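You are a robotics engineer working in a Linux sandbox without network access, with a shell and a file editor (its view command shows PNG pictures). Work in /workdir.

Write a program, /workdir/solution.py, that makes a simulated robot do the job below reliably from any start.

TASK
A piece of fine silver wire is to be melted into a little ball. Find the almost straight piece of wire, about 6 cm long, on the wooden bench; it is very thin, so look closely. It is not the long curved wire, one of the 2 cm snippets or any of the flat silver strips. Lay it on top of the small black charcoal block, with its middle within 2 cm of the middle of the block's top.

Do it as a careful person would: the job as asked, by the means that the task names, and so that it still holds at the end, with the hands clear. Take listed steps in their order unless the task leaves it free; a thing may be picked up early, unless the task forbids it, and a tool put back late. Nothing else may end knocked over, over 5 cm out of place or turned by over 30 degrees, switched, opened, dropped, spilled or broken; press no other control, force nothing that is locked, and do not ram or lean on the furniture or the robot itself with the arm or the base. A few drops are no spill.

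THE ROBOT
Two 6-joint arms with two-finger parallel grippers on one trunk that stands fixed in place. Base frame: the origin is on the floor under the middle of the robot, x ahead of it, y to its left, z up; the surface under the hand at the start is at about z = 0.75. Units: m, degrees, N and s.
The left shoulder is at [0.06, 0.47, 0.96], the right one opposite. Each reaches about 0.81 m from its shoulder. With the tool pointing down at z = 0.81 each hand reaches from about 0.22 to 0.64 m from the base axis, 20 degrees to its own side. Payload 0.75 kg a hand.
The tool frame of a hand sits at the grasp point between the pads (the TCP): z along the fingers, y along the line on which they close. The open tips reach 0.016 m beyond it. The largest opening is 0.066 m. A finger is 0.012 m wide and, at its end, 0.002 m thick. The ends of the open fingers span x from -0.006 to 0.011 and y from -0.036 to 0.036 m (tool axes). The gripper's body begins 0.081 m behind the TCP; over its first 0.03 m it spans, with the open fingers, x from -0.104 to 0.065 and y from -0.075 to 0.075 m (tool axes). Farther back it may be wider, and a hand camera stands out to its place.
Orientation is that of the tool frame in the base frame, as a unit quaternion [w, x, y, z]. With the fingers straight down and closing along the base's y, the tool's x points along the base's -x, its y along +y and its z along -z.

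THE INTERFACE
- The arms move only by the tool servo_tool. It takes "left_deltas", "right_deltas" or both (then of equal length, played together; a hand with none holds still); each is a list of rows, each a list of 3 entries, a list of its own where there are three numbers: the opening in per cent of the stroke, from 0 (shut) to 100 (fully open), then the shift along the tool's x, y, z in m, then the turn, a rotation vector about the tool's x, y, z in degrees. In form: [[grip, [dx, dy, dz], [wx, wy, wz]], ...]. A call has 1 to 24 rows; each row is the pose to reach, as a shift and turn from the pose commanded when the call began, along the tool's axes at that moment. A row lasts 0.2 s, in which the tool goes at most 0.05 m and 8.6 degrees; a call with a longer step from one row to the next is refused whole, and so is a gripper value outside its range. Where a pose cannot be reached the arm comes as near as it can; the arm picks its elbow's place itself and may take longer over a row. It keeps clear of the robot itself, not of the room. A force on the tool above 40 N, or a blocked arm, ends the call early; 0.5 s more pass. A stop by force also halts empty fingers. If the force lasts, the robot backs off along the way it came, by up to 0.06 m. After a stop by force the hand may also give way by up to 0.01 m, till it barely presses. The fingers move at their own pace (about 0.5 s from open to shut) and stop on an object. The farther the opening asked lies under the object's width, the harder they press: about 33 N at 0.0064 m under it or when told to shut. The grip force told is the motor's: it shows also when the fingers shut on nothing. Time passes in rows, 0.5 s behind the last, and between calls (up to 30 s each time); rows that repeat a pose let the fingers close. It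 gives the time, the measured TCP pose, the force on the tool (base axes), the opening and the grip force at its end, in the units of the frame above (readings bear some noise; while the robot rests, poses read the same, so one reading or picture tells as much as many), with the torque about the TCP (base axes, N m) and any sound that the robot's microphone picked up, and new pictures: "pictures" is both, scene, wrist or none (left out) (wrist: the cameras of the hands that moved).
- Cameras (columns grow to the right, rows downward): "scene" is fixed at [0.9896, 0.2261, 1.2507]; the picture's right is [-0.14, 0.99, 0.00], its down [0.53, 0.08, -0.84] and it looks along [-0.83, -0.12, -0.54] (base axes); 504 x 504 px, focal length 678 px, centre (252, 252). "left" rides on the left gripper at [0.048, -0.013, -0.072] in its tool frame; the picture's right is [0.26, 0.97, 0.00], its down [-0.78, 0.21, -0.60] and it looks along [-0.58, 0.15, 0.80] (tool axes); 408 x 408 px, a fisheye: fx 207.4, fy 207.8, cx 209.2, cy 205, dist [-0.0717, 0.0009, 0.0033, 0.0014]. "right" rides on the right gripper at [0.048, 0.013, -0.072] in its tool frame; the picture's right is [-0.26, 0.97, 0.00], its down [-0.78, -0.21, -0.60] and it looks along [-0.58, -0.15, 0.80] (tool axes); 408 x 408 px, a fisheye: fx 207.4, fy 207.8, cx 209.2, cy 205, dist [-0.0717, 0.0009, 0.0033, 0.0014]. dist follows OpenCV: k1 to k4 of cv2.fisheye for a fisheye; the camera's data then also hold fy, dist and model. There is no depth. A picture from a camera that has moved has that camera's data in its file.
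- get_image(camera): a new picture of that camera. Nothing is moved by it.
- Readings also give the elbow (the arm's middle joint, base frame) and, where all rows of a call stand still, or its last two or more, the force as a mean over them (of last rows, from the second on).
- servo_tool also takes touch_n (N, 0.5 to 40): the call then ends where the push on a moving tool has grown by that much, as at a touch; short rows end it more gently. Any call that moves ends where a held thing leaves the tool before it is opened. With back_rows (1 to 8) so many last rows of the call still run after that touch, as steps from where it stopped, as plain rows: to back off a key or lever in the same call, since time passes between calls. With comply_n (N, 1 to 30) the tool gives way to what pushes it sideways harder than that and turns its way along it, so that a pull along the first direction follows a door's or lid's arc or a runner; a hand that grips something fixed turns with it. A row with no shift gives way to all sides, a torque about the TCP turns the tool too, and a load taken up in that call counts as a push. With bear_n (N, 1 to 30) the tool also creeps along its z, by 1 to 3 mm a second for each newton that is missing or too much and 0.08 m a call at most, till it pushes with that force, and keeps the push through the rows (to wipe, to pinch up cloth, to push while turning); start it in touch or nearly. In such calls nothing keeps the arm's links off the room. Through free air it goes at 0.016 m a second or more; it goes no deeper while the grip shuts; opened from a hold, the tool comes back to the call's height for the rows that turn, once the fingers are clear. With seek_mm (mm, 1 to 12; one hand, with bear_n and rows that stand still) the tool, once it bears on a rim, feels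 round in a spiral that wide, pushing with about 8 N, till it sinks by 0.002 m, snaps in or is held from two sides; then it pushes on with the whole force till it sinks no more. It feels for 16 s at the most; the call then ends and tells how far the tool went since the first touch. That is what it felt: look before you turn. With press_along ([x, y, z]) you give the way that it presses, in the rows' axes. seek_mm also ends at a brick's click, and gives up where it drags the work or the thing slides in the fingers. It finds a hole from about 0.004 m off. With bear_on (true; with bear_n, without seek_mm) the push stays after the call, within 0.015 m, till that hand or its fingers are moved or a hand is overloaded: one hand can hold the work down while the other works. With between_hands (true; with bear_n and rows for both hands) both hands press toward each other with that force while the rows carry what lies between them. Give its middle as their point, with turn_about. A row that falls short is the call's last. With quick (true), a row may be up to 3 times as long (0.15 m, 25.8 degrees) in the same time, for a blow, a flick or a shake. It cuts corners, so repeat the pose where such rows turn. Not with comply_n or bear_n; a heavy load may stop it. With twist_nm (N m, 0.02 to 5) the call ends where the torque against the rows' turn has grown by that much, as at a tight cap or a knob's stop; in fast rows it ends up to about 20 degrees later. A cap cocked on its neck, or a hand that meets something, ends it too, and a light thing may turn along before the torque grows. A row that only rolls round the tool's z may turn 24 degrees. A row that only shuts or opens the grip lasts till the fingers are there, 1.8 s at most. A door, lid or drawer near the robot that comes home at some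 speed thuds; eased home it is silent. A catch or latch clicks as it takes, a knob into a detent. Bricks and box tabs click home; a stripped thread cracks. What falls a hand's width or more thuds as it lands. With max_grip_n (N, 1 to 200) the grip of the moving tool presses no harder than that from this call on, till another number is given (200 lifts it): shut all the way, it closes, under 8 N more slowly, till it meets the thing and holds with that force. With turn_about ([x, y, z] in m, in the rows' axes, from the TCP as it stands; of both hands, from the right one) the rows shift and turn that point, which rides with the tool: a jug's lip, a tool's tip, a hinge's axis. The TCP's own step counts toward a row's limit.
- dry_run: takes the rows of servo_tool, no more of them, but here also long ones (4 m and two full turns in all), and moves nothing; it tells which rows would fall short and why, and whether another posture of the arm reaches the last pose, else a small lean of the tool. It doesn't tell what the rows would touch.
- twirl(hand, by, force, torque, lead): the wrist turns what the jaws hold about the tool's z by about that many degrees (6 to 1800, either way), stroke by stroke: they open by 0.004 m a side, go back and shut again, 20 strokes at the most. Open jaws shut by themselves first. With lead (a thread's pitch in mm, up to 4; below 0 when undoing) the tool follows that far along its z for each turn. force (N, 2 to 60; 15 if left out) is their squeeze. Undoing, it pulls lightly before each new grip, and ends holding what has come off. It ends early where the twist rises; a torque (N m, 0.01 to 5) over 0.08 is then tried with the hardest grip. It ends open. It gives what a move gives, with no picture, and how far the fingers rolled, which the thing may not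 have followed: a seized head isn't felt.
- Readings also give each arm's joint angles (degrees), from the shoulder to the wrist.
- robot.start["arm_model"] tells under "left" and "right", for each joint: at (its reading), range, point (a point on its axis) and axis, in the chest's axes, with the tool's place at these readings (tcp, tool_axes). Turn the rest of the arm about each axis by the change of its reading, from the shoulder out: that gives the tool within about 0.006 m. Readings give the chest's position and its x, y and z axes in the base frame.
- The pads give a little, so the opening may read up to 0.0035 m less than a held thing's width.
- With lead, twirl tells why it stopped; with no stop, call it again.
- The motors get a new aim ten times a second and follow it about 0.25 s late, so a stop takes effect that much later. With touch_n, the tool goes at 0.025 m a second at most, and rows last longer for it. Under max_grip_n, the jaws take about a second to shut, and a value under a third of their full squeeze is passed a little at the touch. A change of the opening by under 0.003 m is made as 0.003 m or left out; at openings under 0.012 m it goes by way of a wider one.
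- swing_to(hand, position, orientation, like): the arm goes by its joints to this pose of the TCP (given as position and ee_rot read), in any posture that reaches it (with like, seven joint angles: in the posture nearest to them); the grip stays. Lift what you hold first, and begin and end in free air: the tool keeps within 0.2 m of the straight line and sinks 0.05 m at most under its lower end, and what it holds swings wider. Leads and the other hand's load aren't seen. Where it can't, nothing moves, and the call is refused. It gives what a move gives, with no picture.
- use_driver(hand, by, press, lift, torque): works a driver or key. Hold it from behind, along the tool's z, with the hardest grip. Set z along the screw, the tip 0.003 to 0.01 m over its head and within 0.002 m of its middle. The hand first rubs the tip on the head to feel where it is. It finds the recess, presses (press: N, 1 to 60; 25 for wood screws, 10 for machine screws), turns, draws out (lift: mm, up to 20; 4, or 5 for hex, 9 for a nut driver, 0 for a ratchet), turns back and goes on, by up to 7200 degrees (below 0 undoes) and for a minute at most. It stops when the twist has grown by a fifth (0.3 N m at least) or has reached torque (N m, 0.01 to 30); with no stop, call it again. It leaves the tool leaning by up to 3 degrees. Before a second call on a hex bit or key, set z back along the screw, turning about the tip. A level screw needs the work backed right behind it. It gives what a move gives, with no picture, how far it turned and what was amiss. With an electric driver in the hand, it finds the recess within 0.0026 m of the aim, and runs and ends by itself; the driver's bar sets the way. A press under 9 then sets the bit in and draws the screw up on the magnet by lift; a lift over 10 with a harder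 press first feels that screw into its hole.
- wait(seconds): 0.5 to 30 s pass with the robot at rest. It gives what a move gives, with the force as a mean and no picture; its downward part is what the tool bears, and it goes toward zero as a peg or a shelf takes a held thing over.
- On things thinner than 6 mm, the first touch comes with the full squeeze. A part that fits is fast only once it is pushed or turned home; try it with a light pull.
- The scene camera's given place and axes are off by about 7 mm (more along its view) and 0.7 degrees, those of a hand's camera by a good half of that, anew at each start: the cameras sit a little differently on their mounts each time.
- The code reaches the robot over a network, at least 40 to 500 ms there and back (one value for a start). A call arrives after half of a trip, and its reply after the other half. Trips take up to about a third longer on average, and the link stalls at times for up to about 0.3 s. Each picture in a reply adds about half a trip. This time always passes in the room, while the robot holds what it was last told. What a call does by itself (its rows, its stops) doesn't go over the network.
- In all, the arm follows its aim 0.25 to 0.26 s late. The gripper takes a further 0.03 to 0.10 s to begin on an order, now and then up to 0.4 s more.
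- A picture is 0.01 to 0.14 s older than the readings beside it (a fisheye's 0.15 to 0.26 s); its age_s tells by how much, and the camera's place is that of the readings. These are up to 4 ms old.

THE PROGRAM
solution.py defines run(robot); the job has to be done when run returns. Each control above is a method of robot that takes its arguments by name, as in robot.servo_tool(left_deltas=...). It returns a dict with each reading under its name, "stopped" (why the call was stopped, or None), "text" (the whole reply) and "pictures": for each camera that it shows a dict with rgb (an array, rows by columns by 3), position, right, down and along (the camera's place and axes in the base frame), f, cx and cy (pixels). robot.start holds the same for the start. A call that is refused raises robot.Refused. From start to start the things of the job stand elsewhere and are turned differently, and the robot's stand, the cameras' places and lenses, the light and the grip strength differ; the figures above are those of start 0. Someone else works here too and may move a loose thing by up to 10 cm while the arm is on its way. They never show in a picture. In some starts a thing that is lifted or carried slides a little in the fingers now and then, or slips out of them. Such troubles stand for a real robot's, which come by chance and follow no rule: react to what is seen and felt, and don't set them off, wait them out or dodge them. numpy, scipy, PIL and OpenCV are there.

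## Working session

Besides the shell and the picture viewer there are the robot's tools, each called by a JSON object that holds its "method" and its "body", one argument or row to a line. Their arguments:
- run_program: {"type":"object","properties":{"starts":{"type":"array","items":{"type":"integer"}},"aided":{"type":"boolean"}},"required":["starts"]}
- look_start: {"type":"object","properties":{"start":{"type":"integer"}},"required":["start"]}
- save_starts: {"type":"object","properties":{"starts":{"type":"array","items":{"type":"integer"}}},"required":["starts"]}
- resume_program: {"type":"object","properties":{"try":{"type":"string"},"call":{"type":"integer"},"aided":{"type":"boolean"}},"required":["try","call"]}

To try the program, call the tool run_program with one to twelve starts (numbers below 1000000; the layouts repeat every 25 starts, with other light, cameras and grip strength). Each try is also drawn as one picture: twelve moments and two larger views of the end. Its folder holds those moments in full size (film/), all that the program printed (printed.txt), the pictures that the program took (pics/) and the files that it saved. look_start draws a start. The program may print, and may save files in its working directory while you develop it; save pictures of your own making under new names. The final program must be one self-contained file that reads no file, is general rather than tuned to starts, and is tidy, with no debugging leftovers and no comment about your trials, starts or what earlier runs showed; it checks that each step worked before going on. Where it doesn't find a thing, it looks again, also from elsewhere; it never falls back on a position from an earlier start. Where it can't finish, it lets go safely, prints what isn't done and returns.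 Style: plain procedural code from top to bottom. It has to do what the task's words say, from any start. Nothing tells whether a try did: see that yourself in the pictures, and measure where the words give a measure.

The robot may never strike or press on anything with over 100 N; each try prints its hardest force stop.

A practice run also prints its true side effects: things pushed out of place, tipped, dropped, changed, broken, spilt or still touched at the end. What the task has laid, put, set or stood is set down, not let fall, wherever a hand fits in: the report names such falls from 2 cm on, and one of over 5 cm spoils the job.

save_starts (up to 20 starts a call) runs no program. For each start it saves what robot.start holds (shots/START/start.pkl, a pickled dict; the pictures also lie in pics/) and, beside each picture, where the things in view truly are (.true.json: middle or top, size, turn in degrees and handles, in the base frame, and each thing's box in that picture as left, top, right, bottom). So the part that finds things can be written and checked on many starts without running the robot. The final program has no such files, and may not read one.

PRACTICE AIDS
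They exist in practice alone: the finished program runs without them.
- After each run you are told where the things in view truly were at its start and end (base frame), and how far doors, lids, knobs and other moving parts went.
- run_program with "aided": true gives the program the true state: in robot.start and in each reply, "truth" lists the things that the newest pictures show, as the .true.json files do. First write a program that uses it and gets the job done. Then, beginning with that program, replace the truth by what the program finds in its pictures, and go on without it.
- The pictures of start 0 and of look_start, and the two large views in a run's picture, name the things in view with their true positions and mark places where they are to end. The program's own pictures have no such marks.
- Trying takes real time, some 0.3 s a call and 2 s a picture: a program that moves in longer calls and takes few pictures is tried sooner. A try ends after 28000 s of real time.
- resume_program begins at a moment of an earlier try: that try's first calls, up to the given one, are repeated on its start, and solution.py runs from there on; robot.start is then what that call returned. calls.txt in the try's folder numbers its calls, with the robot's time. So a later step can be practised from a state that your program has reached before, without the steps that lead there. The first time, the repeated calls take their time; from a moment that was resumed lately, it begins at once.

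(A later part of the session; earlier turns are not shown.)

{"method": "run_program", "body": {
  "starts": [7,57,3,28,53,2,27,38,8],
  "aided": true
}}

```text
start 7: the program ran to its end; ended at 223 s after 120 calls; force stops 0; side effects: none; picture: runs/020_start7/film.png
truly, at the start (base frame, m): short silver wire middle [0.337, 0.201, 0.75], turned -90.0 degrees; charcoal block middle [0.495, 0.158, 0.76], turned 25.0 degrees; soldering block middle [0.409, 0.556, 0.786], turned -69.0 degrees; third hand jaw middle [0.58, 0.439, 0.826], turned to -0.0 degrees (shut 0.0, open 10.0); long silver offcut middle [0.38, 0.331, 0.75], turned -90.0 degrees; short silver offcut middle [0.394, 0.328, 0.75], turned -90.0 degrees; brass tweezers arm middle [0.439, 0.327, 0.755], turned to -0.0 degrees (shut 0.0, open 4.0); brass tweezers middle [0.44, 0.321, 0.755], turned 46.0 degrees; soldering board middle [0.451, 0.565, 0.771], turned -90.0 degrees; third hand arm middle [0.59, 0.401, 0.818], turned to 0.0 degrees (shut -25.0, open 50.0); silver bezel strip middle [0.328, 0.304, 0.751], turned -90.0 degrees; wire rack middle [0.443, 0.576, 0.757], turned -90.0 degrees; first silver bezel strip bend middle [0.336, 0.286, 0.75], turned to 0.0 degrees (shut 0.0, open 80.0); soldering pick middle [0.434, 0.277, 0.754], turned 43.0 degrees; third hand swivel middle [0.61, 0.371, 0.818], turned to 0.0 degrees (shut -80.0, open 80.0); second silver bezel strip bend middle [0.345, 0.27, 0.75], turned to 0.0 degrees (shut 0.0, open 80.0)
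truly, at the end (base frame, m): short silver wire middle [0.366, 0.217, 0.753], turned -68.0 degrees; charcoal block middle [0.495, 0.158, 0.76], turned 25.0 degrees; fourth silver bezel strip bend middle [0.358, 0.241, 0.752], turned to 0.0 degrees (shut 0.0, open 80.0); third silver bezel strip bend middle [0.352, 0.255, 0.751], turned to 0.0 degrees (shut 0.0, open 80.0); second silver bezel strip bend middle [0.345, 0.27, 0.75], turned to 0.0 degrees (shut 0.0, open 80.0); thin silver offcut middle [0.447, 0.186, 0.75], turned -90.0 degrees; soldering pick middle [0.444, 0.283, 0.754], turned 43.0 degrees; first silver bezel strip bend middle [0.336, 0.287, 0.75], turned to 0.0 degrees (shut 0.0, open 80.0); silver star plate middle [0.464, 0.243, 0.75], turned -90.0 degrees; silver bezel strip middle [0.328, 0.305, 0.751], turned -91.0 degrees; silver star plate middle [0.47, 0.215, 0.75], turned -90.0 degrees; brass tweezers middle [0.44, 0.321, 0.755], turned 46.0 degrees; short silver offcut middle [0.394, 0.328, 0.75], turned -90.0 degrees; long silver offcut middle [0.38, 0.331, 0.75], turned -90.0 degrees; brass tweezers arm middle [0.439, 0.327, 0.755], turned to -0.0 degrees (shut 0.0, open 4.0); silver star plate middle [0.487, 0.276, 0.75], turned -90.0 degrees
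truly, parts that move: third hand jaw turns from 0 (shut) to 10 (open) degrees: -0 at the start, -0 to -0 on the way, -0 at the end; brass tweezers arm turns from 0 (shut) to 4 (open) degrees: -0 at the start, -0 to -0 on the way, -0 at the end; third hand arm turns from -25 (shut) to 50 (open) degrees: 0 at the start, 0 to 0 on the way, 0 at the end; first silver bezel strip bend turns from 0 (shut) to 80 (open) degrees: 0 at the start, 0 to 0 on the way, 0 at the end; third hand swivel turns from -80 (shut) to 80 (open) degrees: 0 at the start, 0 to 0 on the way, 0 at the end; second silver bezel strip bend turns from 0 (shut) to 80 (open) degrees: 0 at the start, 0 to 0 on the way, 0 at the end; torch igniter button slides from 0 (shut) to 5 (open) mm: -0 at the start, -0 to -0 on the way, -0 at the end; torch gas knob turns from 0 (shut) to 120 (open) degrees: 0 at the start, 0 to 0 on the way, 0 at the end

start 57: the program ran to its end; ended at 385 s after 197 calls; force stops 0; side effects: none; picture: runs/020_start57/film.png
truly, at the start (base frame, m): short silver wire middle [0.337, 0.201, 0.75], turned -90.0 degrees; charcoal block middle [0.495, 0.158, 0.76], turned 25.0 degrees; torch igniter button middle [0.585, 0.025, 0.897], slid to -0.0 (shut 0.0, open 0.005); torch gas knob middle [0.585, 0.0, 0.875], turned to 0.0 degrees (shut 0.0, open 120.0); narrow silver ring middle [0.515, -0.08, 0.756], turned -90.0 degrees; steel bench block middle [0.35, -0.2, 0.76], turned -86.0 degrees; blackened silver ring middle [0.51, -0.112, 0.757], turned -90.0 degrees; butane blowtorch middle [0.585, 0.041, 0.821], turned -90.0 degrees; long silver offcut middle [0.38, 0.331, 0.75], turned -90.0 degrees; short silver offcut middle [0.394, 0.328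, 0.75], turned -90.0 degrees; silver bezel strip middle [0.328, 0.304, 0.751], turned -90.0 degrees; soldering block middle [0.408, 0.556, 0.786], turned -69.0 degrees; brass tweezers arm middle [0.439, 0.327, 0.755], turned to -0.0 degrees (shut 0.0, open 4.0); first silver bezel strip bend middle [0.336, 0.286, 0.75], turned to 0.0 degrees (shut 0.0, open 80.0); brass tweezers middle [0.44, 0.321, 0.755], turned 46.0 degrees; wide silver ring middle [0.56, -0.08, 0.76], turned -90.0 degrees
truly, at the end (base frame, m): short silver wire middle [0.362, 0.219, 0.75], turned -83.0 degrees; charcoal block middle [0.495, 0.158, 0.76], turned 25.0 degrees; fourth silver bezel strip bend middle [0.358, 0.241, 0.752], turned to 0.0 degrees (shut 0.0, open 80.0); third silver bezel strip bend middle [0.352, 0.254, 0.751], turned to 0.0 degrees (shut 0.0, open 80.0); second silver bezel strip bend middle [0.345, 0.27, 0.75], turned to 0.0 degrees (shut 0.0, open 80.0); first silver bezel strip bend middle [0.336, 0.286, 0.75], turned to 0.0 degrees (shut 0.0, open 80.0); soldering pick middle [0.442, 0.282, 0.754], turned 42.0 degrees; silver bezel strip middle [0.328, 0.304, 0.751], turned -90.0 degrees; thin silver offcut middle [0.447, 0.186, 0.75], turned -90.0 degrees; silver star plate middle [0.464, 0.244, 0.75], turned -90.0 degrees; long silver offcut middle [0.38, 0.331, 0.75], turned -90.0 degrees; short silver offcut middle [0.394, 0.328, 0.75], turned -90.0 degrees; brass tweezers middle [0.44, 0.321, 0.755], turned 46.0 degrees; silver star plate middle [0.47, 0.215, 0.75], turned -90.0 degrees; brass tweezers arm middle [0.439, 0.327, 0.755], turned to -0.0 degrees (shut 0.0, open 4.0); silver star plate middle [0.486, 0.276, 0.75], turned -90.0 degrees
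truly, parts that move: torch igniter button slides from 0 (shut) to 5 (open) mm: -0 at the start, -0 to -0 on the way, -0 at the end; torch gas knob turns from 0 (shut) to 120 (open) degrees: 0 at the start, 0 to 0 on the way, 0 at the end; brass tweezers arm turns from 0 (shut) to 4 (open) degrees: -0 at the start, -0 to -0 on the way, -0 at the end; first silver bezel strip bend turns from 0 (shut) to 80 (open) degrees: 0 at the start, 0 to 0 on the way, 0 at the end; second silver bezel strip bend turns from 0 (shut) to 80 (open) degrees: 0 at the start, 0 to 0 on the way, 0 at the end; third silver bezel strip bend turns from 0 (shut) to 80 (open) degrees: 0 at the start, 0 to 0 on the way, 0 at the end; third hand jaw turns from 0 (shut) to 10 (open) degrees: -0 at the start, -0 to -0 on the way, -0 at the end; fourth silver bezel strip bend turns from 0 (shut) to 80 (open) degrees: 0 at the start, 0 to 0 on the way, 0 at the end

start 3: the program ran to its end; ended at 245 s after 165 calls; force stops 0; side effects: none; picture: runs/020_start3/film.png
truly, at the start (base frame, m): short silver wire middle [0.345, -0.005, 0.75], turned -90.0 degrees; charcoal block middle [0.613, 0.098, 0.76], turned 179.0 degrees; silver bezel strip middle [0.328, 0.204, 0.751], turned -90.0 degrees; long silver offcut middle [0.38, 0.231, 0.75], turned -90.0 degrees; first silver bezel strip bend middle [0.336, 0.186, 0.75], turned to 0.0 degrees (shut 0.0, open 80.0); short silver offcut middle [0.394, 0.228, 0.75], turned -90.0 degrees; second silver bezel strip bend middle [0.345, 0.17, 0.75], turned to 0.0 degrees (shut 0.0, open 80.0); brass tweezers middle [0.44, 0.221, 0.755], turned 46.0 degrees; third silver bezel strip bend middle [0.352, 0.154, 0.751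], turned to 0.0 degrees (shut 0.0, open 80.0); brass tweezers arm middle [0.439, 0.227, 0.755], turned to -0.0 degrees (shut 0.0, open 4.0); fourth silver bezel strip bend middle [0.358, 0.141, 0.752], turned to 0.0 degrees (shut 0.0, open 80.0); soldering pick middle [0.434, 0.177, 0.754], turned 43.0 degrees; silver star plate middle [0.464, 0.143, 0.75], turned -90.0 degrees; silver star plate middle [0.487, 0.176, 0.75], turned -90.0 degrees; torch igniter button middle [0.585, -0.075, 0.897], slid to -0.0 (shut 0.0, open 0.005); torch gas knob middle [0.585, -0.1, 0.875], turned to 0.0 degrees (shut 0.0, open 120.0)
truly, at the end (base frame, m): short silver wire middle [0.36, 0.001, 0.75], turned -42.0 degrees; charcoal block middle [0.613, 0.098, 0.76], turned 179.0 degrees; third long silver wire bend middle [0.394, 0.0, 0.75], turned to -0.0 degrees (shut 0.0, open 80.0); second long silver wire bend middle [0.415, 0.029, 0.75], turned to -0.0 degrees (shut 0.0, open 80.0); first long silver wire bend middle [0.417, 0.064, 0.75], turned to -0.0 degrees (shut 0.0, open 80.0); thin silver offcut middle [0.447, 0.086, 0.75], turned -90.0 degrees; fourth silver bezel strip bend middle [0.358, 0.141, 0.752], turned to 0.0 degrees (shut 0.0, open 80.0); silver star plate middle [0.47, 0.115, 0.75], turned -90.0 degrees; soldering pick middle [0.434, 0.177, 0.754], turned 43.0 degrees; silver star plate middle [0.464, 0.143, 0.75], turned -90.0 degrees; brass tweezers middle [0.44, 0.221, 0.755], turned 46.0 degrees; silver star plate middle [0.487, 0.176, 0.75], turned -90.0 degrees; long silver offcut middle [0.38, 0.231, 0.75], turned -90.0 degrees; brass tweezers arm middle [0.439, 0.227, 0.755], turned to -0.0 degrees (shut 0.0, open 4.0); butane blowtorch middle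 [0.585, -0.059, 0.821], turned -90.0 degrees; narrow silver ring middle [0.515, -0.18, 0.756], turned -90.0 degrees
truly, parts that move: first silver bezel strip bend turns from 0 (shut) to 80 (open) degrees: 0 at the start, 0 to 0 on the way, 0 at the end; second silver bezel strip bend turns from 0 (shut) to 80 (open) degrees: 0 at the start, 0 to 0 on the way, 0 at the end; third silver bezel strip bend turns from 0 (shut) to 80 (open) degrees: 0 at the start, 0 to 0 on the way, 0 at the end; brass tweezers arm turns from 0 (shut) to 4 (open) degrees: -0 at the start, -0 to -0 on the way, -0 at the end; fourth silver bezel strip bend turns from 0 (shut) to 80 (open) degrees: 0 at the start, 0 to 0 on the way, 0 at the end; torch igniter button slides from 0 (shut) to 5 (open) mm: -0 at the start, -0 to -0 on the way, -0 at the end; torch gas knob turns from 0 (shut) to 120 (open) degrees: 0 at the start, 0 to 0 on the way, 0 at the end; third hand jaw turns from 0 (shut) to 10 (open) degrees: -0 at the start, -0 to -0 on the way, -0 at the end

start 28: the program ran to its end; ended at 214 s after 167 calls; force stops 0; side effects: none; picture: runs/020_start28/film.png
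truly, at the start (base frame, m): short silver wire middle [0.345, -0.005, 0.75], turned -90.0 degrees; charcoal block middle [0.613, 0.098, 0.76], turned 179.0 degrees; torch gas knob middle [0.585, -0.1, 0.875], turned to 0.0 degrees (shut 0.0, open 120.0); torch igniter button middle [0.585, -0.075, 0.897], slid to -0.0 (shut 0.0, open 0.005); narrow silver ring middle [0.515, -0.18, 0.756], turned -90.0 degrees; blackened silver ring middle [0.51, -0.212, 0.757], turned -90.0 degrees; steel bench block middle [0.35, -0.3, 0.76], turned -86.0 degrees; butane blowtorch middle [0.585, -0.059, 0.821], turned -90.0 degrees; soldering pick middle [0.434, 0.177, 0.754], turned 43.0 degrees; wide silver ring middle [0.56, -0.18, 0.76], turned -90.0 degrees; second silver bezel strip bend middle [0.345, 0.17, 0.75], turned to 0.0 degrees (shut 0.0, open 80.0); third silver bezel strip bend middle [0.352, 0.154, 0.751], turned to 0.0 degrees (shut 0.0, open 80.0); first silver bezel strip bend middle [0.336, 0.186, 0.75], turned to 0.0 degrees (shut 0.0, open 80.0); fourth silver bezel strip bend middle [0.358, 0.141, 0.752], turned to 0.0 degrees (shut 0.0, open 80.0); brass tweezers middle [0.44, 0.221, 0.755], turned 46.0 degrees; silver bezel strip middle [0.328, 0.204, 0.751], turned -90.0 degrees
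truly, at the end (base frame, m): short silver wire middle [0.348, 0.003, 0.75], turned -48.0 degrees; charcoal block middle [0.613, 0.098, 0.76], turned 179.0 degrees; third long silver wire bend middle [0.394, 0.0, 0.75], turned to -0.0 degrees (shut 0.0, open 80.0); second long silver wire bend middle [0.415, 0.029, 0.75], turned to -0.0 degrees (shut 0.0, open 80.0); first long silver wire bend middle [0.417, 0.064, 0.75], turned to -0.0 degrees (shut 0.0, open 80.0); thin silver offcut middle [0.447, 0.086, 0.75], turned -90.0 degrees; fourth silver bezel strip bend middle [0.358, 0.141, 0.752], turned to 0.0 degrees (shut 0.0, open 80.0); third silver bezel strip bend middle [0.352, 0.154, 0.751], turned to 0.0 degrees (shut 0.0, open 80.0); silver star plate middle [0.47, 0.115, 0.75], turned -90.0 degrees; second silver bezel strip bend middle [0.345, 0.17, 0.75], turned to 0.0 degrees (shut 0.0, open 80.0); soldering pick middle [0.434, 0.177, 0.754], turned 43.0 degrees; silver star plate middle [0.464, 0.143, 0.75], turned -90.0 degrees; first silver bezel strip bend middle [0.336, 0.186, 0.75], turned to 0.0 degrees (shut 0.0, open 80.0); silver bezel strip middle [0.328, 0.204, 0.751], turned -90.0 degrees; silver star plate middle [0.487, 0.176, 0.75], turned -90.0 degrees; brass tweezers middle [0.44, 0.221, 0.755], turned 46.0 degrees
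truly, parts that move: torch gas knob turns from 0 (shut) to 120 (open) degrees: 0 at the start, 0 to 0 on the way, 0 at the end; torch igniter button slides from 0 (shut) to 5 (open) mm: -0 at the start, -0 to -0 on the way, -0 at the end; second silver bezel strip bend turns from 0 (shut) to 80 (open) degrees: 0 at the start, 0 to 0 on the way, 0 at the end; third silver bezel strip bend turns from 0 (shut) to 80 (open) degrees: 0 at the start, 0 to 0 on the way, 0 at the end; first silver bezel strip bend turns from 0 (shut) to 80 (open) degrees: 0 at the start, 0 to 0 on the way, 0 at the end; fourth silver bezel strip bend turns from 0 (shut) to 80 (open) degrees: 0 at the start, 0 to 0 on the way, 0 at the end; brass tweezers arm turns from 0 (shut) to 4 (open) degrees: -0 at the start, -0 to -0 on the way, -0 at the end; third hand jaw turns from 0 (shut) to 10 (open) degrees: -0 at the start, -0 to -0 on the way, -0 at the end

start 53: the program ran to its end; ended at 112 s after 74 calls; force stops 1, the hardest at 40 N; side effects: none; picture: runs/020_start53/film.png
truly, at the start (base frame, m): charcoal block middle [0.613, 0.098, 0.76], turned 179.0 degrees; first silver bezel strip bend middle [0.336, 0.186, 0.75], turned to 0.0 degrees (shut 0.0, open 80.0); second silver bezel strip bend middle [0.345, 0.17, 0.75], turned to 0.0 degrees (shut 0.0, open 80.0); third silver bezel strip bend middle [0.352, 0.154, 0.751], turned to 0.0 degrees (shut 0.0, open 80.0); silver bezel strip middle [0.328, 0.204, 0.751], turned -90.0 degrees; fourth silver bezel strip bend middle [0.358, 0.141, 0.752], turned to 0.0 degrees (shut 0.0, open 80.0); long silver offcut middle [0.38, 0.231, 0.75], turned -90.0 degrees; soldering pick middle [0.434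, 0.177, 0.754], turned 43.0 degrees; short silver offcut middle [0.394, 0.228, 0.75], turned -90.0 degrees; brass tweezers middle [0.44, 0.221, 0.755], turned 46.0 degrees; brass tweezers arm middle [0.439, 0.227, 0.755], turned to -0.0 degrees (shut 0.0, open 4.0); silver star plate middle [0.464, 0.143, 0.75], turned -90.0 degrees; thin silver offcut middle [0.447, 0.086, 0.75], turned -90.0 degrees; torch igniter button middle [0.585, -0.075, 0.897], slid to -0.0 (shut 0.0, open 0.005); silver star plate middle [0.47, 0.115, 0.75], turned -90.0 degrees; silver star plate middle [0.487, 0.176, 0.75], turned -90.0 degrees
truly, at the end (base frame, m): short silver wire middle [0.337, -0.012, 0.75], turned -30.0 degrees; charcoal block middle [0.613, 0.098, 0.76], turned 179.0 degrees; third long silver wire bend middle [0.394, 0.0, 0.75], turned to -0.0 degrees (shut 0.0, open 80.0); second long silver wire bend middle [0.415, 0.029, 0.75], turned to -0.0 degrees (shut 0.0, open 80.0); first long silver wire bend middle [0.417, 0.064, 0.75], turned to -0.0 degrees (shut 0.0, open 80.0); long silver wire middle [0.403, 0.096, 0.75], turned -90.0 degrees; thin silver offcut middle [0.447, 0.086, 0.75], turned -90.0 degrees; fourth silver bezel strip bend middle [0.358, 0.141, 0.752], turned to 0.0 degrees (shut 0.0, open 80.0); third silver bezel strip bend middle [0.352, 0.154, 0.751], turned to 0.0 degrees (shut 0.0, open 80.0); second silver bezel strip bend middle [0.345, 0.17, 0.75], turned to 0.0 degrees (shut 0.0, open 80.0); silver star plate middle [0.47, 0.115, 0.75], turned -90.0 degrees; red stone middle [0.475, 0.114, 0.752], turned -60.0 degrees; soldering pick middle [0.434, 0.177, 0.754], turned 43.0 degrees; first silver bezel strip bend middle [0.336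, 0.186, 0.75], turned to 0.0 degrees (shut 0.0, open 80.0); silver star plate middle [0.464, 0.143, 0.75], turned -90.0 degrees; silver bezel strip middle [0.328, 0.204, 0.751], turned -90.0 degrees
truly, parts that move: first silver bezel strip bend turns from 0 (shut) to 80 (open) degrees: 0 at the start, 0 to 0 on the way, 0 at the end; second silver bezel strip bend turns from 0 (shut) to 80 (open) degrees: 0 at the start, 0 to 0 on the way, 0 at the end; third silver bezel strip bend turns from 0 (shut) to 80 (open) degrees: 0 at the start, 0 to 0 on the way, 0 at the end; fourth silver bezel strip bend turns from 0 (shut) to 80 (open) degrees: 0 at the start, 0 to 0 on the way, 0 at the end; brass tweezers arm turns from 0 (shut) to 4 (open) degrees: -0 at the start, -0 to -0 on the way, -0 at the end; torch igniter button slides from 0 (shut) to 5 (open) mm: -0 at the start, -0 to -0 on the way, -0 at the end; third hand jaw turns from 0 (shut) to 10 (open) degrees: -0 at the start, -0 to -0 on the way, -0 at the end; third hand arm turns from -25 (shut) to 50 (open) degrees: 0 at the start, 0 to 0 on the way, 0 at the end

start 2: the program ran to its end; ended at 299 s after 181 calls; force stops 4, the hardest at 40 N; side effects: none; picture: runs/020_start2/film.png
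truly, at the start (base frame, m): short silver wire middle [0.354, 0.12, 0.75], turned -90.0 degrees; charcoal block middle [0.488, 0.017, 0.76], turned -32.0 degrees; third hand jaw middle [0.58, 0.339, 0.826], turned to -0.0 degrees (shut 0.0, open 10.0); third hand arm middle [0.59, 0.301, 0.818], turned to 0.0 degrees (shut -25.0, open 50.0); third hand swivel middle [0.61, 0.271, 0.818], turned to 0.0 degrees (shut -80.0, open 80.0); brass tweezers arm middle [0.439, 0.227, 0.755], turned to -0.0 degrees (shut 0.0, open 4.0); brass tweezers middle [0.44, 0.221, 0.755], turned 46.0 degrees; soldering block middle [0.409, 0.456, 0.786], turned -69.0 degrees; short silver offcut middle [0.394, 0.228, 0.75], turned -90.0 degrees; long silver offcut middle [0.38, 0.231, 0.75], turned -90.0 degrees; soldering board middle [0.451, 0.465, 0.771], turned -90.0 degrees; third hand stand middle [0.611, 0.272, 0.781], turned -90.0 degrees; silver star plate middle [0.487, 0.176, 0.75], turned -90.0 degrees; torch igniter button middle [0.585, -0.075, 0.897], slid to -0.0 (shut 0.0, open 0.005); soldering pick middle [0.434, 0.177, 0.754], turned 43.0 degrees; wire rack middle [0.443, 0.476, 0.757], turned -90.0 degrees
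truly, at the end (base frame, m): short silver wire middle [0.345, 0.133, 0.75], turned -105.0 degrees; charcoal block middle [0.488, 0.017, 0.76], turned -32.0 degrees; fourth silver bezel strip bend middle [0.36, 0.148, 0.752], turned to 0.0 degrees (shut 0.0, open 80.0); third silver bezel strip bend middle [0.352, 0.16, 0.751], turned to 0.0 degrees (shut 0.0, open 80.0); second silver bezel strip bend middle [0.343, 0.174, 0.75], turned to 0.0 degrees (shut 0.0, open 80.0); first silver bezel strip bend middle [0.332, 0.19, 0.75], turned to -0.0 degrees (shut 0.0, open 80.0); silver bezel strip middle [0.321, 0.206, 0.751], turned -82.0 degrees; soldering pick middle [0.434, 0.177, 0.754], turned 43.0 degrees; long silver offcut middle [0.38, 0.231, 0.75], turned -90.0 degrees; thin silver offcut middle [0.447, 0.086, 0.75], turned -90.0 degrees; short silver offcut middle [0.394, 0.228, 0.75], turned -90.0 degrees; brass tweezers middle [0.44, 0.221, 0.755], turned 46.0 degrees; purple stone middle [0.466, 0.142, 0.752], turned -90.0 degrees; silver star plate middle [0.464, 0.143, 0.75], turned -90.0 degrees; silver star plate middle [0.47, 0.115, 0.75], turned -90.0 degrees; brass tweezers arm middle [0.439, 0.227, 0.755], turned to -0.0 degrees (shut 0.0, open 4.0)
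truly, parts that move: third hand jaw turns from 0 (shut) to 10 (open) degrees: -0 at the start, -0 to -0 on the way, -0 at the end; third hand arm turns from -25 (shut) to 50 (open) degrees: 0 at the start, 0 to 0 on the way, 0 at the end; third hand swivel turns from -80 (shut) to 80 (open) degrees: 0 at the start, 0 to 0 on the way, 0 at the end; brass tweezers arm turns from 0 (shut) to 4 (open) degrees: -0 at the start, -0 to -0 on the way, -0 at the end; torch igniter button slides from 0 (shut) to 5 (open) mm: -0 at the start, -0 to -0 on the way, -0 at the end; torch gas knob turns from 0 (shut) to 120 (open) degrees: 0 at the start, 0 to 0 on the way, 0 at the end; fourth silver bezel strip bend turns from 0 (shut) to 80 (open) degrees: 0 at the start, 0 to 0 on the way, 0 at the end; third silver bezel strip bend turns from 0 (shut) to 80 (open) degrees: 0 at the start, 0 to 0 on the way, 0 at the end

start 27: the program ran to its end; ended at 299 s after 200 calls; force stops 5, the hardest at 40 N; side effects: none; picture: runs/020_start27/film.png
truly, at the start (base frame, m): short silver wire middle [0.354, 0.12, 0.75], turned -90.0 degrees; charcoal block middle [0.488, 0.017, 0.76], turned -32.0 degrees; brass tweezers arm middle [0.439, 0.227, 0.755], turned to -0.0 degrees (shut 0.0, open 4.0); brass tweezers middle [0.44, 0.221, 0.755], turned 46.0 degrees; short silver offcut middle [0.394, 0.228, 0.75], turned -90.0 degrees; soldering pick middle [0.434, 0.177, 0.754], turned 43.0 degrees; third hand arm middle [0.59, 0.301, 0.818], turned to 0.0 degrees (shut -25.0, open 50.0); long silver offcut middle [0.38, 0.231, 0.75], turned -90.0 degrees; silver star plate middle [0.486, 0.176, 0.75], turned -90.0 degrees; third hand jaw middle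 [0.58, 0.339, 0.826], turned to -0.0 degrees (shut 0.0, open 10.0); third hand swivel middle [0.61, 0.271, 0.818], turned to 0.0 degrees (shut -80.0, open 80.0); silver star plate middle [0.464, 0.144, 0.75], turned -90.0 degrees; first silver bezel strip bend middle [0.336, 0.186, 0.75], turned to 0.0 degrees (shut 0.0, open 80.0); second silver bezel strip bend middle [0.345, 0.17, 0.75], turned to 0.0 degrees (shut 0.0, open 80.0); third silver bezel strip bend middle [0.352, 0.154, 0.751], turned to 0.0 degrees (shut 0.0, open 80.0); silver bezel strip middle [0.328, 0.204, 0.751], turned -90.0 degrees
truly, at the end (base frame, m): short silver wire middle [0.351, 0.124, 0.75], turned -90.0 degrees; charcoal block middle [0.488, 0.017, 0.76], turned -32.0 degrees; fourth silver bezel strip bend middle [0.358, 0.141, 0.752], turned to 0.0 degrees (shut 0.0, open 80.0); third silver bezel strip bend middle [0.352, 0.154, 0.751], turned to 0.0 degrees (shut 0.0, open 80.0); second silver bezel strip bend middle [0.345, 0.17, 0.75], turned to 0.0 degrees (shut 0.0, open 80.0); first silver bezel strip bend middle [0.336, 0.186, 0.75], turned to 0.0 degrees (shut 0.0, open 80.0); silver bezel strip middle [0.328, 0.204, 0.751], turned -90.0 degrees; soldering pick middle [0.434, 0.177, 0.754], turned 43.0 degrees; long silver offcut middle [0.38, 0.231, 0.75], turned -90.0 degrees; short silver offcut middle [0.394, 0.228, 0.75], turned -90.0 degrees; brass tweezers middle [0.44, 0.221, 0.755], turned 46.0 degrees; silver star plate middle [0.464, 0.144, 0.75], turned -90.0 degrees; brass tweezers arm middle [0.439, 0.227, 0.755], turned to -0.0 degrees (shut 0.0, open 4.0); silver star plate middle [0.486, 0.176, 0.75], turned -90.0 degrees; third hand stand middle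 [0.61, 0.272, 0.781], turned -90.0 degrees; steel bench block middle [0.35, -0.3, 0.76], turned -86.0 degrees
truly, parts that move: brass tweezers arm turns from 0 (shut) to 4 (open) degrees: -0 at the start, -0 to -0 on the way, -0 at the end; third hand arm turns from -25 (shut) to 50 (open) degrees: 0 at the start, 0 to 0 on the way, 0 at the end; third hand jaw turns from 0 (shut) to 10 (open) degrees: -0 at the start, -0 to -0 on the way, -0 at the end; third hand swivel turns from -80 (shut) to 80 (open) degrees: 0 at the start, 0 to 0 on the way, 0 at the end; first silver bezel strip bend turns from 0 (shut) to 80 (open) degrees: 0 at the start, 0 to 0 on the way, 0 at the end; second silver bezel strip bend turns from 0 (shut) to 80 (open) degrees: 0 at the start, 0 to 0 on the way, 0 at the end; third silver bezel strip bend turns from 0 (shut) to 80 (open) degrees: 0 at the start, 0 to 0 on the way, 0 at the end; torch igniter button slides from 0 (shut) to 5 (open) mm: -0 at the start, -0 to -0 on the way, -0 at the end

start 38: the program ran to its end; ended at 115 s after 78 calls; force stops 0; side effects: wire short on the floor; wire short was dropped, not set down; picture: runs/020_start38/film.png
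truly, at the start (base frame, m): short silver wire middle [0.422, 0.091, 0.75], turned -90.0 degrees; charcoal block middle [0.629, 0.174, 0.76], turned -11.0 degrees; brass tweezers middle [0.49, 0.271, 0.755], turned 46.0 degrees; short silver offcut middle [0.444, 0.278, 0.75], turned -90.0 degrees; long silver offcut middle [0.43, 0.281, 0.75], turned -90.0 degrees; brass tweezers arm middle [0.489, 0.277, 0.755], turned to -0.0 degrees (shut 0.0, open 4.0); silver bezel strip middle [0.378, 0.254, 0.751], turned -90.0 degrees; soldering pick middle [0.484, 0.227, 0.754], turned 43.0 degrees; first silver bezel strip bend middle [0.386, 0.236, 0.75], turned to 0.0 degrees (shut 0.0, open 80.0); second silver bezel strip bend middle [0.395, 0.22, 0.75], turned to 0.0 degrees (shut 0.0, open 80.0); third silver bezel strip bend middle [0.402, 0.204, 0.751], turned to 0.0 degrees (shut 0.0, open 80.0); fourth silver bezel strip bend middle [0.408, 0.191, 0.752], turned to 0.0 degrees (shut 0.0, open 80.0); third hand jaw middle [0.63, 0.389, 0.826], turned to -0.0 degrees (shut 0.0, open 10.0); third hand arm middle [0.64, 0.351, 0.818], turned to 0.0 degrees (shut -25.0, open 50.0); silver star plate middle [0.536, 0.226, 0.75], turned -90.0 degrees; silver star plate middle [0.514, 0.194, 0.75], turned -90.0 degrees
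truly, at the end (base frame, m): short silver wire middle [2.498, 0.998, 0.0], turned 95.0 degrees; charcoal block middle [0.629, 0.174, 0.76], turned -11.0 degrees; first long silver wire bend middle [0.467, 0.114, 0.75], turned to -0.0 degrees (shut 0.0, open 80.0); long silver wire middle [0.453, 0.146, 0.75], turned -90.0 degrees; thin silver offcut middle [0.497, 0.136, 0.75], turned -90.0 degrees; fourth silver bezel strip bend middle [0.408, 0.191, 0.752], turned to 0.0 degrees (shut 0.0, open 80.0); silver star plate middle [0.52, 0.165, 0.75], turned -90.0 degrees; third silver bezel strip bend middle [0.402, 0.204, 0.751], turned to 0.0 degrees (shut 0.0, open 80.0); red stone middle [0.525, 0.164, 0.752], turned -60.0 degrees; soldering pick middle [0.484, 0.227, 0.754], turned 43.0 degrees; opal stone middle [0.518, 0.187, 0.751], turned -90.0 degrees; purple stone middle [0.516, 0.193, 0.752], turned -90.0 degrees; silver star plate middle [0.514, 0.194, 0.75], turned -90.0 degrees; second silver bezel strip bend middle [0.395, 0.22, 0.75], turned to 0.0 degrees (shut 0.0, open 80.0); opal stone middle [0.518, 0.198, 0.751], turned -90.0 degrees; green stone middle [0.517, 0.201, 0.751], turned -90.0 degrees
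truly, parts that move: brass tweezers arm turns from 0 (shut) to 4 (open) degrees: -0 at the start, -0 to -0 on the way, -0 at the end; first silver bezel strip bend turns from 0 (shut) to 80 (open) degrees: 0 at the start, 0 to 0 on the way, 0 at the end; second silver bezel strip bend turns from 0 (shut) to 80 (open) degrees: 0 at the start, 0 to 0 on the way, 0 at the end; third silver bezel strip bend turns from 0 (shut) to 80 (open) degrees: 0 at the start, 0 to 0 on the way, 0 at the end; fourth silver bezel strip bend turns from 0 (shut) to 80 (open) degrees: 0 at the start, 0 to 0 on the way, 0 at the end; third hand jaw turns from 0 (shut) to 10 (open) degrees: -0 at the start, -0 to -0 on the way, -0 at the end; third hand arm turns from -25 (shut) to 50 (open) degrees: 0 at the start, 0 to 0 on the way, 0 at the end; torch igniter button slides from 0 (shut) to 5 (open) mm: -0 at the start, -0 to -0 on the way, -0 at the end

start 8: the program ran to its end; ended at 276 s after 186 calls; force stops 0; side effects: plate was pushed out of place; picture: runs/020_start8/film.png
truly, at the start (base frame, m): short silver wire middle [0.518, 0.155, 0.75], turned -90.0 degrees; charcoal block middle [0.606, 0.094, 0.76], turned -169.0 degrees; torch igniter button middle [0.585, -0.075, 0.897], slid to -0.0 (shut 0.0, open 0.005); torch gas knob middle [0.585, -0.1, 0.875], turned to 0.0 degrees (shut 0.0, open 120.0); butane blowtorch middle [0.585, -0.059, 0.821], turned -90.0 degrees; thin silver offcut middle [0.447, 0.086, 0.75], turned -90.0 degrees; long silver offcut middle [0.38, 0.231, 0.75], turned -90.0 degrees; short silver offcut middle [0.394, 0.228, 0.75], turned -90.0 degrees; silver bezel strip middle [0.328, 0.204, 0.751], turned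 -90.0 degrees; brass tweezers arm middle [0.439, 0.227, 0.755], turned to -0.0 degrees (shut 0.0, open 4.0); brass tweezers middle [0.44, 0.221, 0.755], turned 46.0 degrees; first silver bezel strip bend middle [0.336, 0.186, 0.75], turned to 0.0 degrees (shut 0.0, open 80.0); narrow silver ring middle [0.515, -0.18, 0.756], turned -90.0 degrees; second silver bezel strip bend middle [0.345, 0.17, 0.75], turned to 0.0 degrees (shut 0.0, open 80.0); fourth silver bezel strip bend middle [0.358, 0.141, 0.752], turned to 0.0 degrees (shut 0.0, open 80.0); soldering pick middle [0.434, 0.177, 0.754], turned 43.0 degrees
truly, at the end (base frame, m): short silver wire middle [0.485, 0.156, 0.753], turned -76.0 degrees; charcoal block middle [0.606, 0.094, 0.76], turned -169.0 degrees; pink stone middle [0.479, 0.172, 0.753], turned -133.0 degrees; silver star plate middle [0.481, 0.175, 0.751], turned -123.0 degrees; silver star plate middle [0.464, 0.144, 0.75], turned -90.0 degrees; silver star plate middle [0.47, 0.115, 0.75], turned -90.0 degrees; soldering pick middle [0.434, 0.177, 0.754], turned 43.0 degrees; brass tweezers middle [0.44, 0.221, 0.755], turned 46.0 degrees; thin silver offcut middle [0.447, 0.086, 0.75], turned -90.0 degrees; brass tweezers arm middle [0.439, 0.227, 0.755], turned to -0.0 degrees (shut 0.0, open 4.0); short silver offcut middle [0.394, 0.228, 0.75], turned -90.0 degrees; fourth silver bezel strip bend middle [0.358, 0.141, 0.752], turned to 0.0 degrees (shut 0.0, open 80.0); long silver offcut middle [0.38, 0.231, 0.75], turned -90.0 degrees; third silver bezel strip bend middle [0.352, 0.154, 0.751], turned to 0.0 degrees (shut 0.0, open 80.0); second silver bezel strip bend middle [0.345, 0.17, 0.75], turned to 0.0 degrees (shut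 0.0, open 80.0); first silver bezel strip bend middle [0.336, 0.186, 0.75], turned to 0.0 degrees (shut 0.0, open 80.0)
truly, parts that move: torch igniter button slides from 0 (shut) to 5 (open) mm: -0 at the start, -0 to -0 on the way, -0 at the end; torch gas knob turns from 0 (shut) to 120 (open) degrees: 0 at the start, 0 to 0 on the way, 0 at the end; brass tweezers arm turns from 0 (shut) to 4 (open) degrees: -0 at the start, -0 to -0 on the way, -0 at the end; first silver bezel strip bend turns from 0 (shut) to 80 (open) degrees: 0 at the start, 0 to 0 on the way, 0 at the end; second silver bezel strip bend turns from 0 (shut) to 80 (open) degrees: 0 at the start, 0 to 0 on the way, 0 at the end; fourth silver bezel strip bend turns from 0 (shut) to 80 (open) degrees: 0 at the start, 0 to 0 on the way, 0 at the end; third silver bezel strip bend turns from 0 (shut) to 80 (open) degrees: 0 at the start, 0 to 0 on the way, 0 at the end; third hand jaw turns from 0 (shut) to 10 (open) degrees: -0 at the start, -0 to -0 on the way, -0 at the end
```

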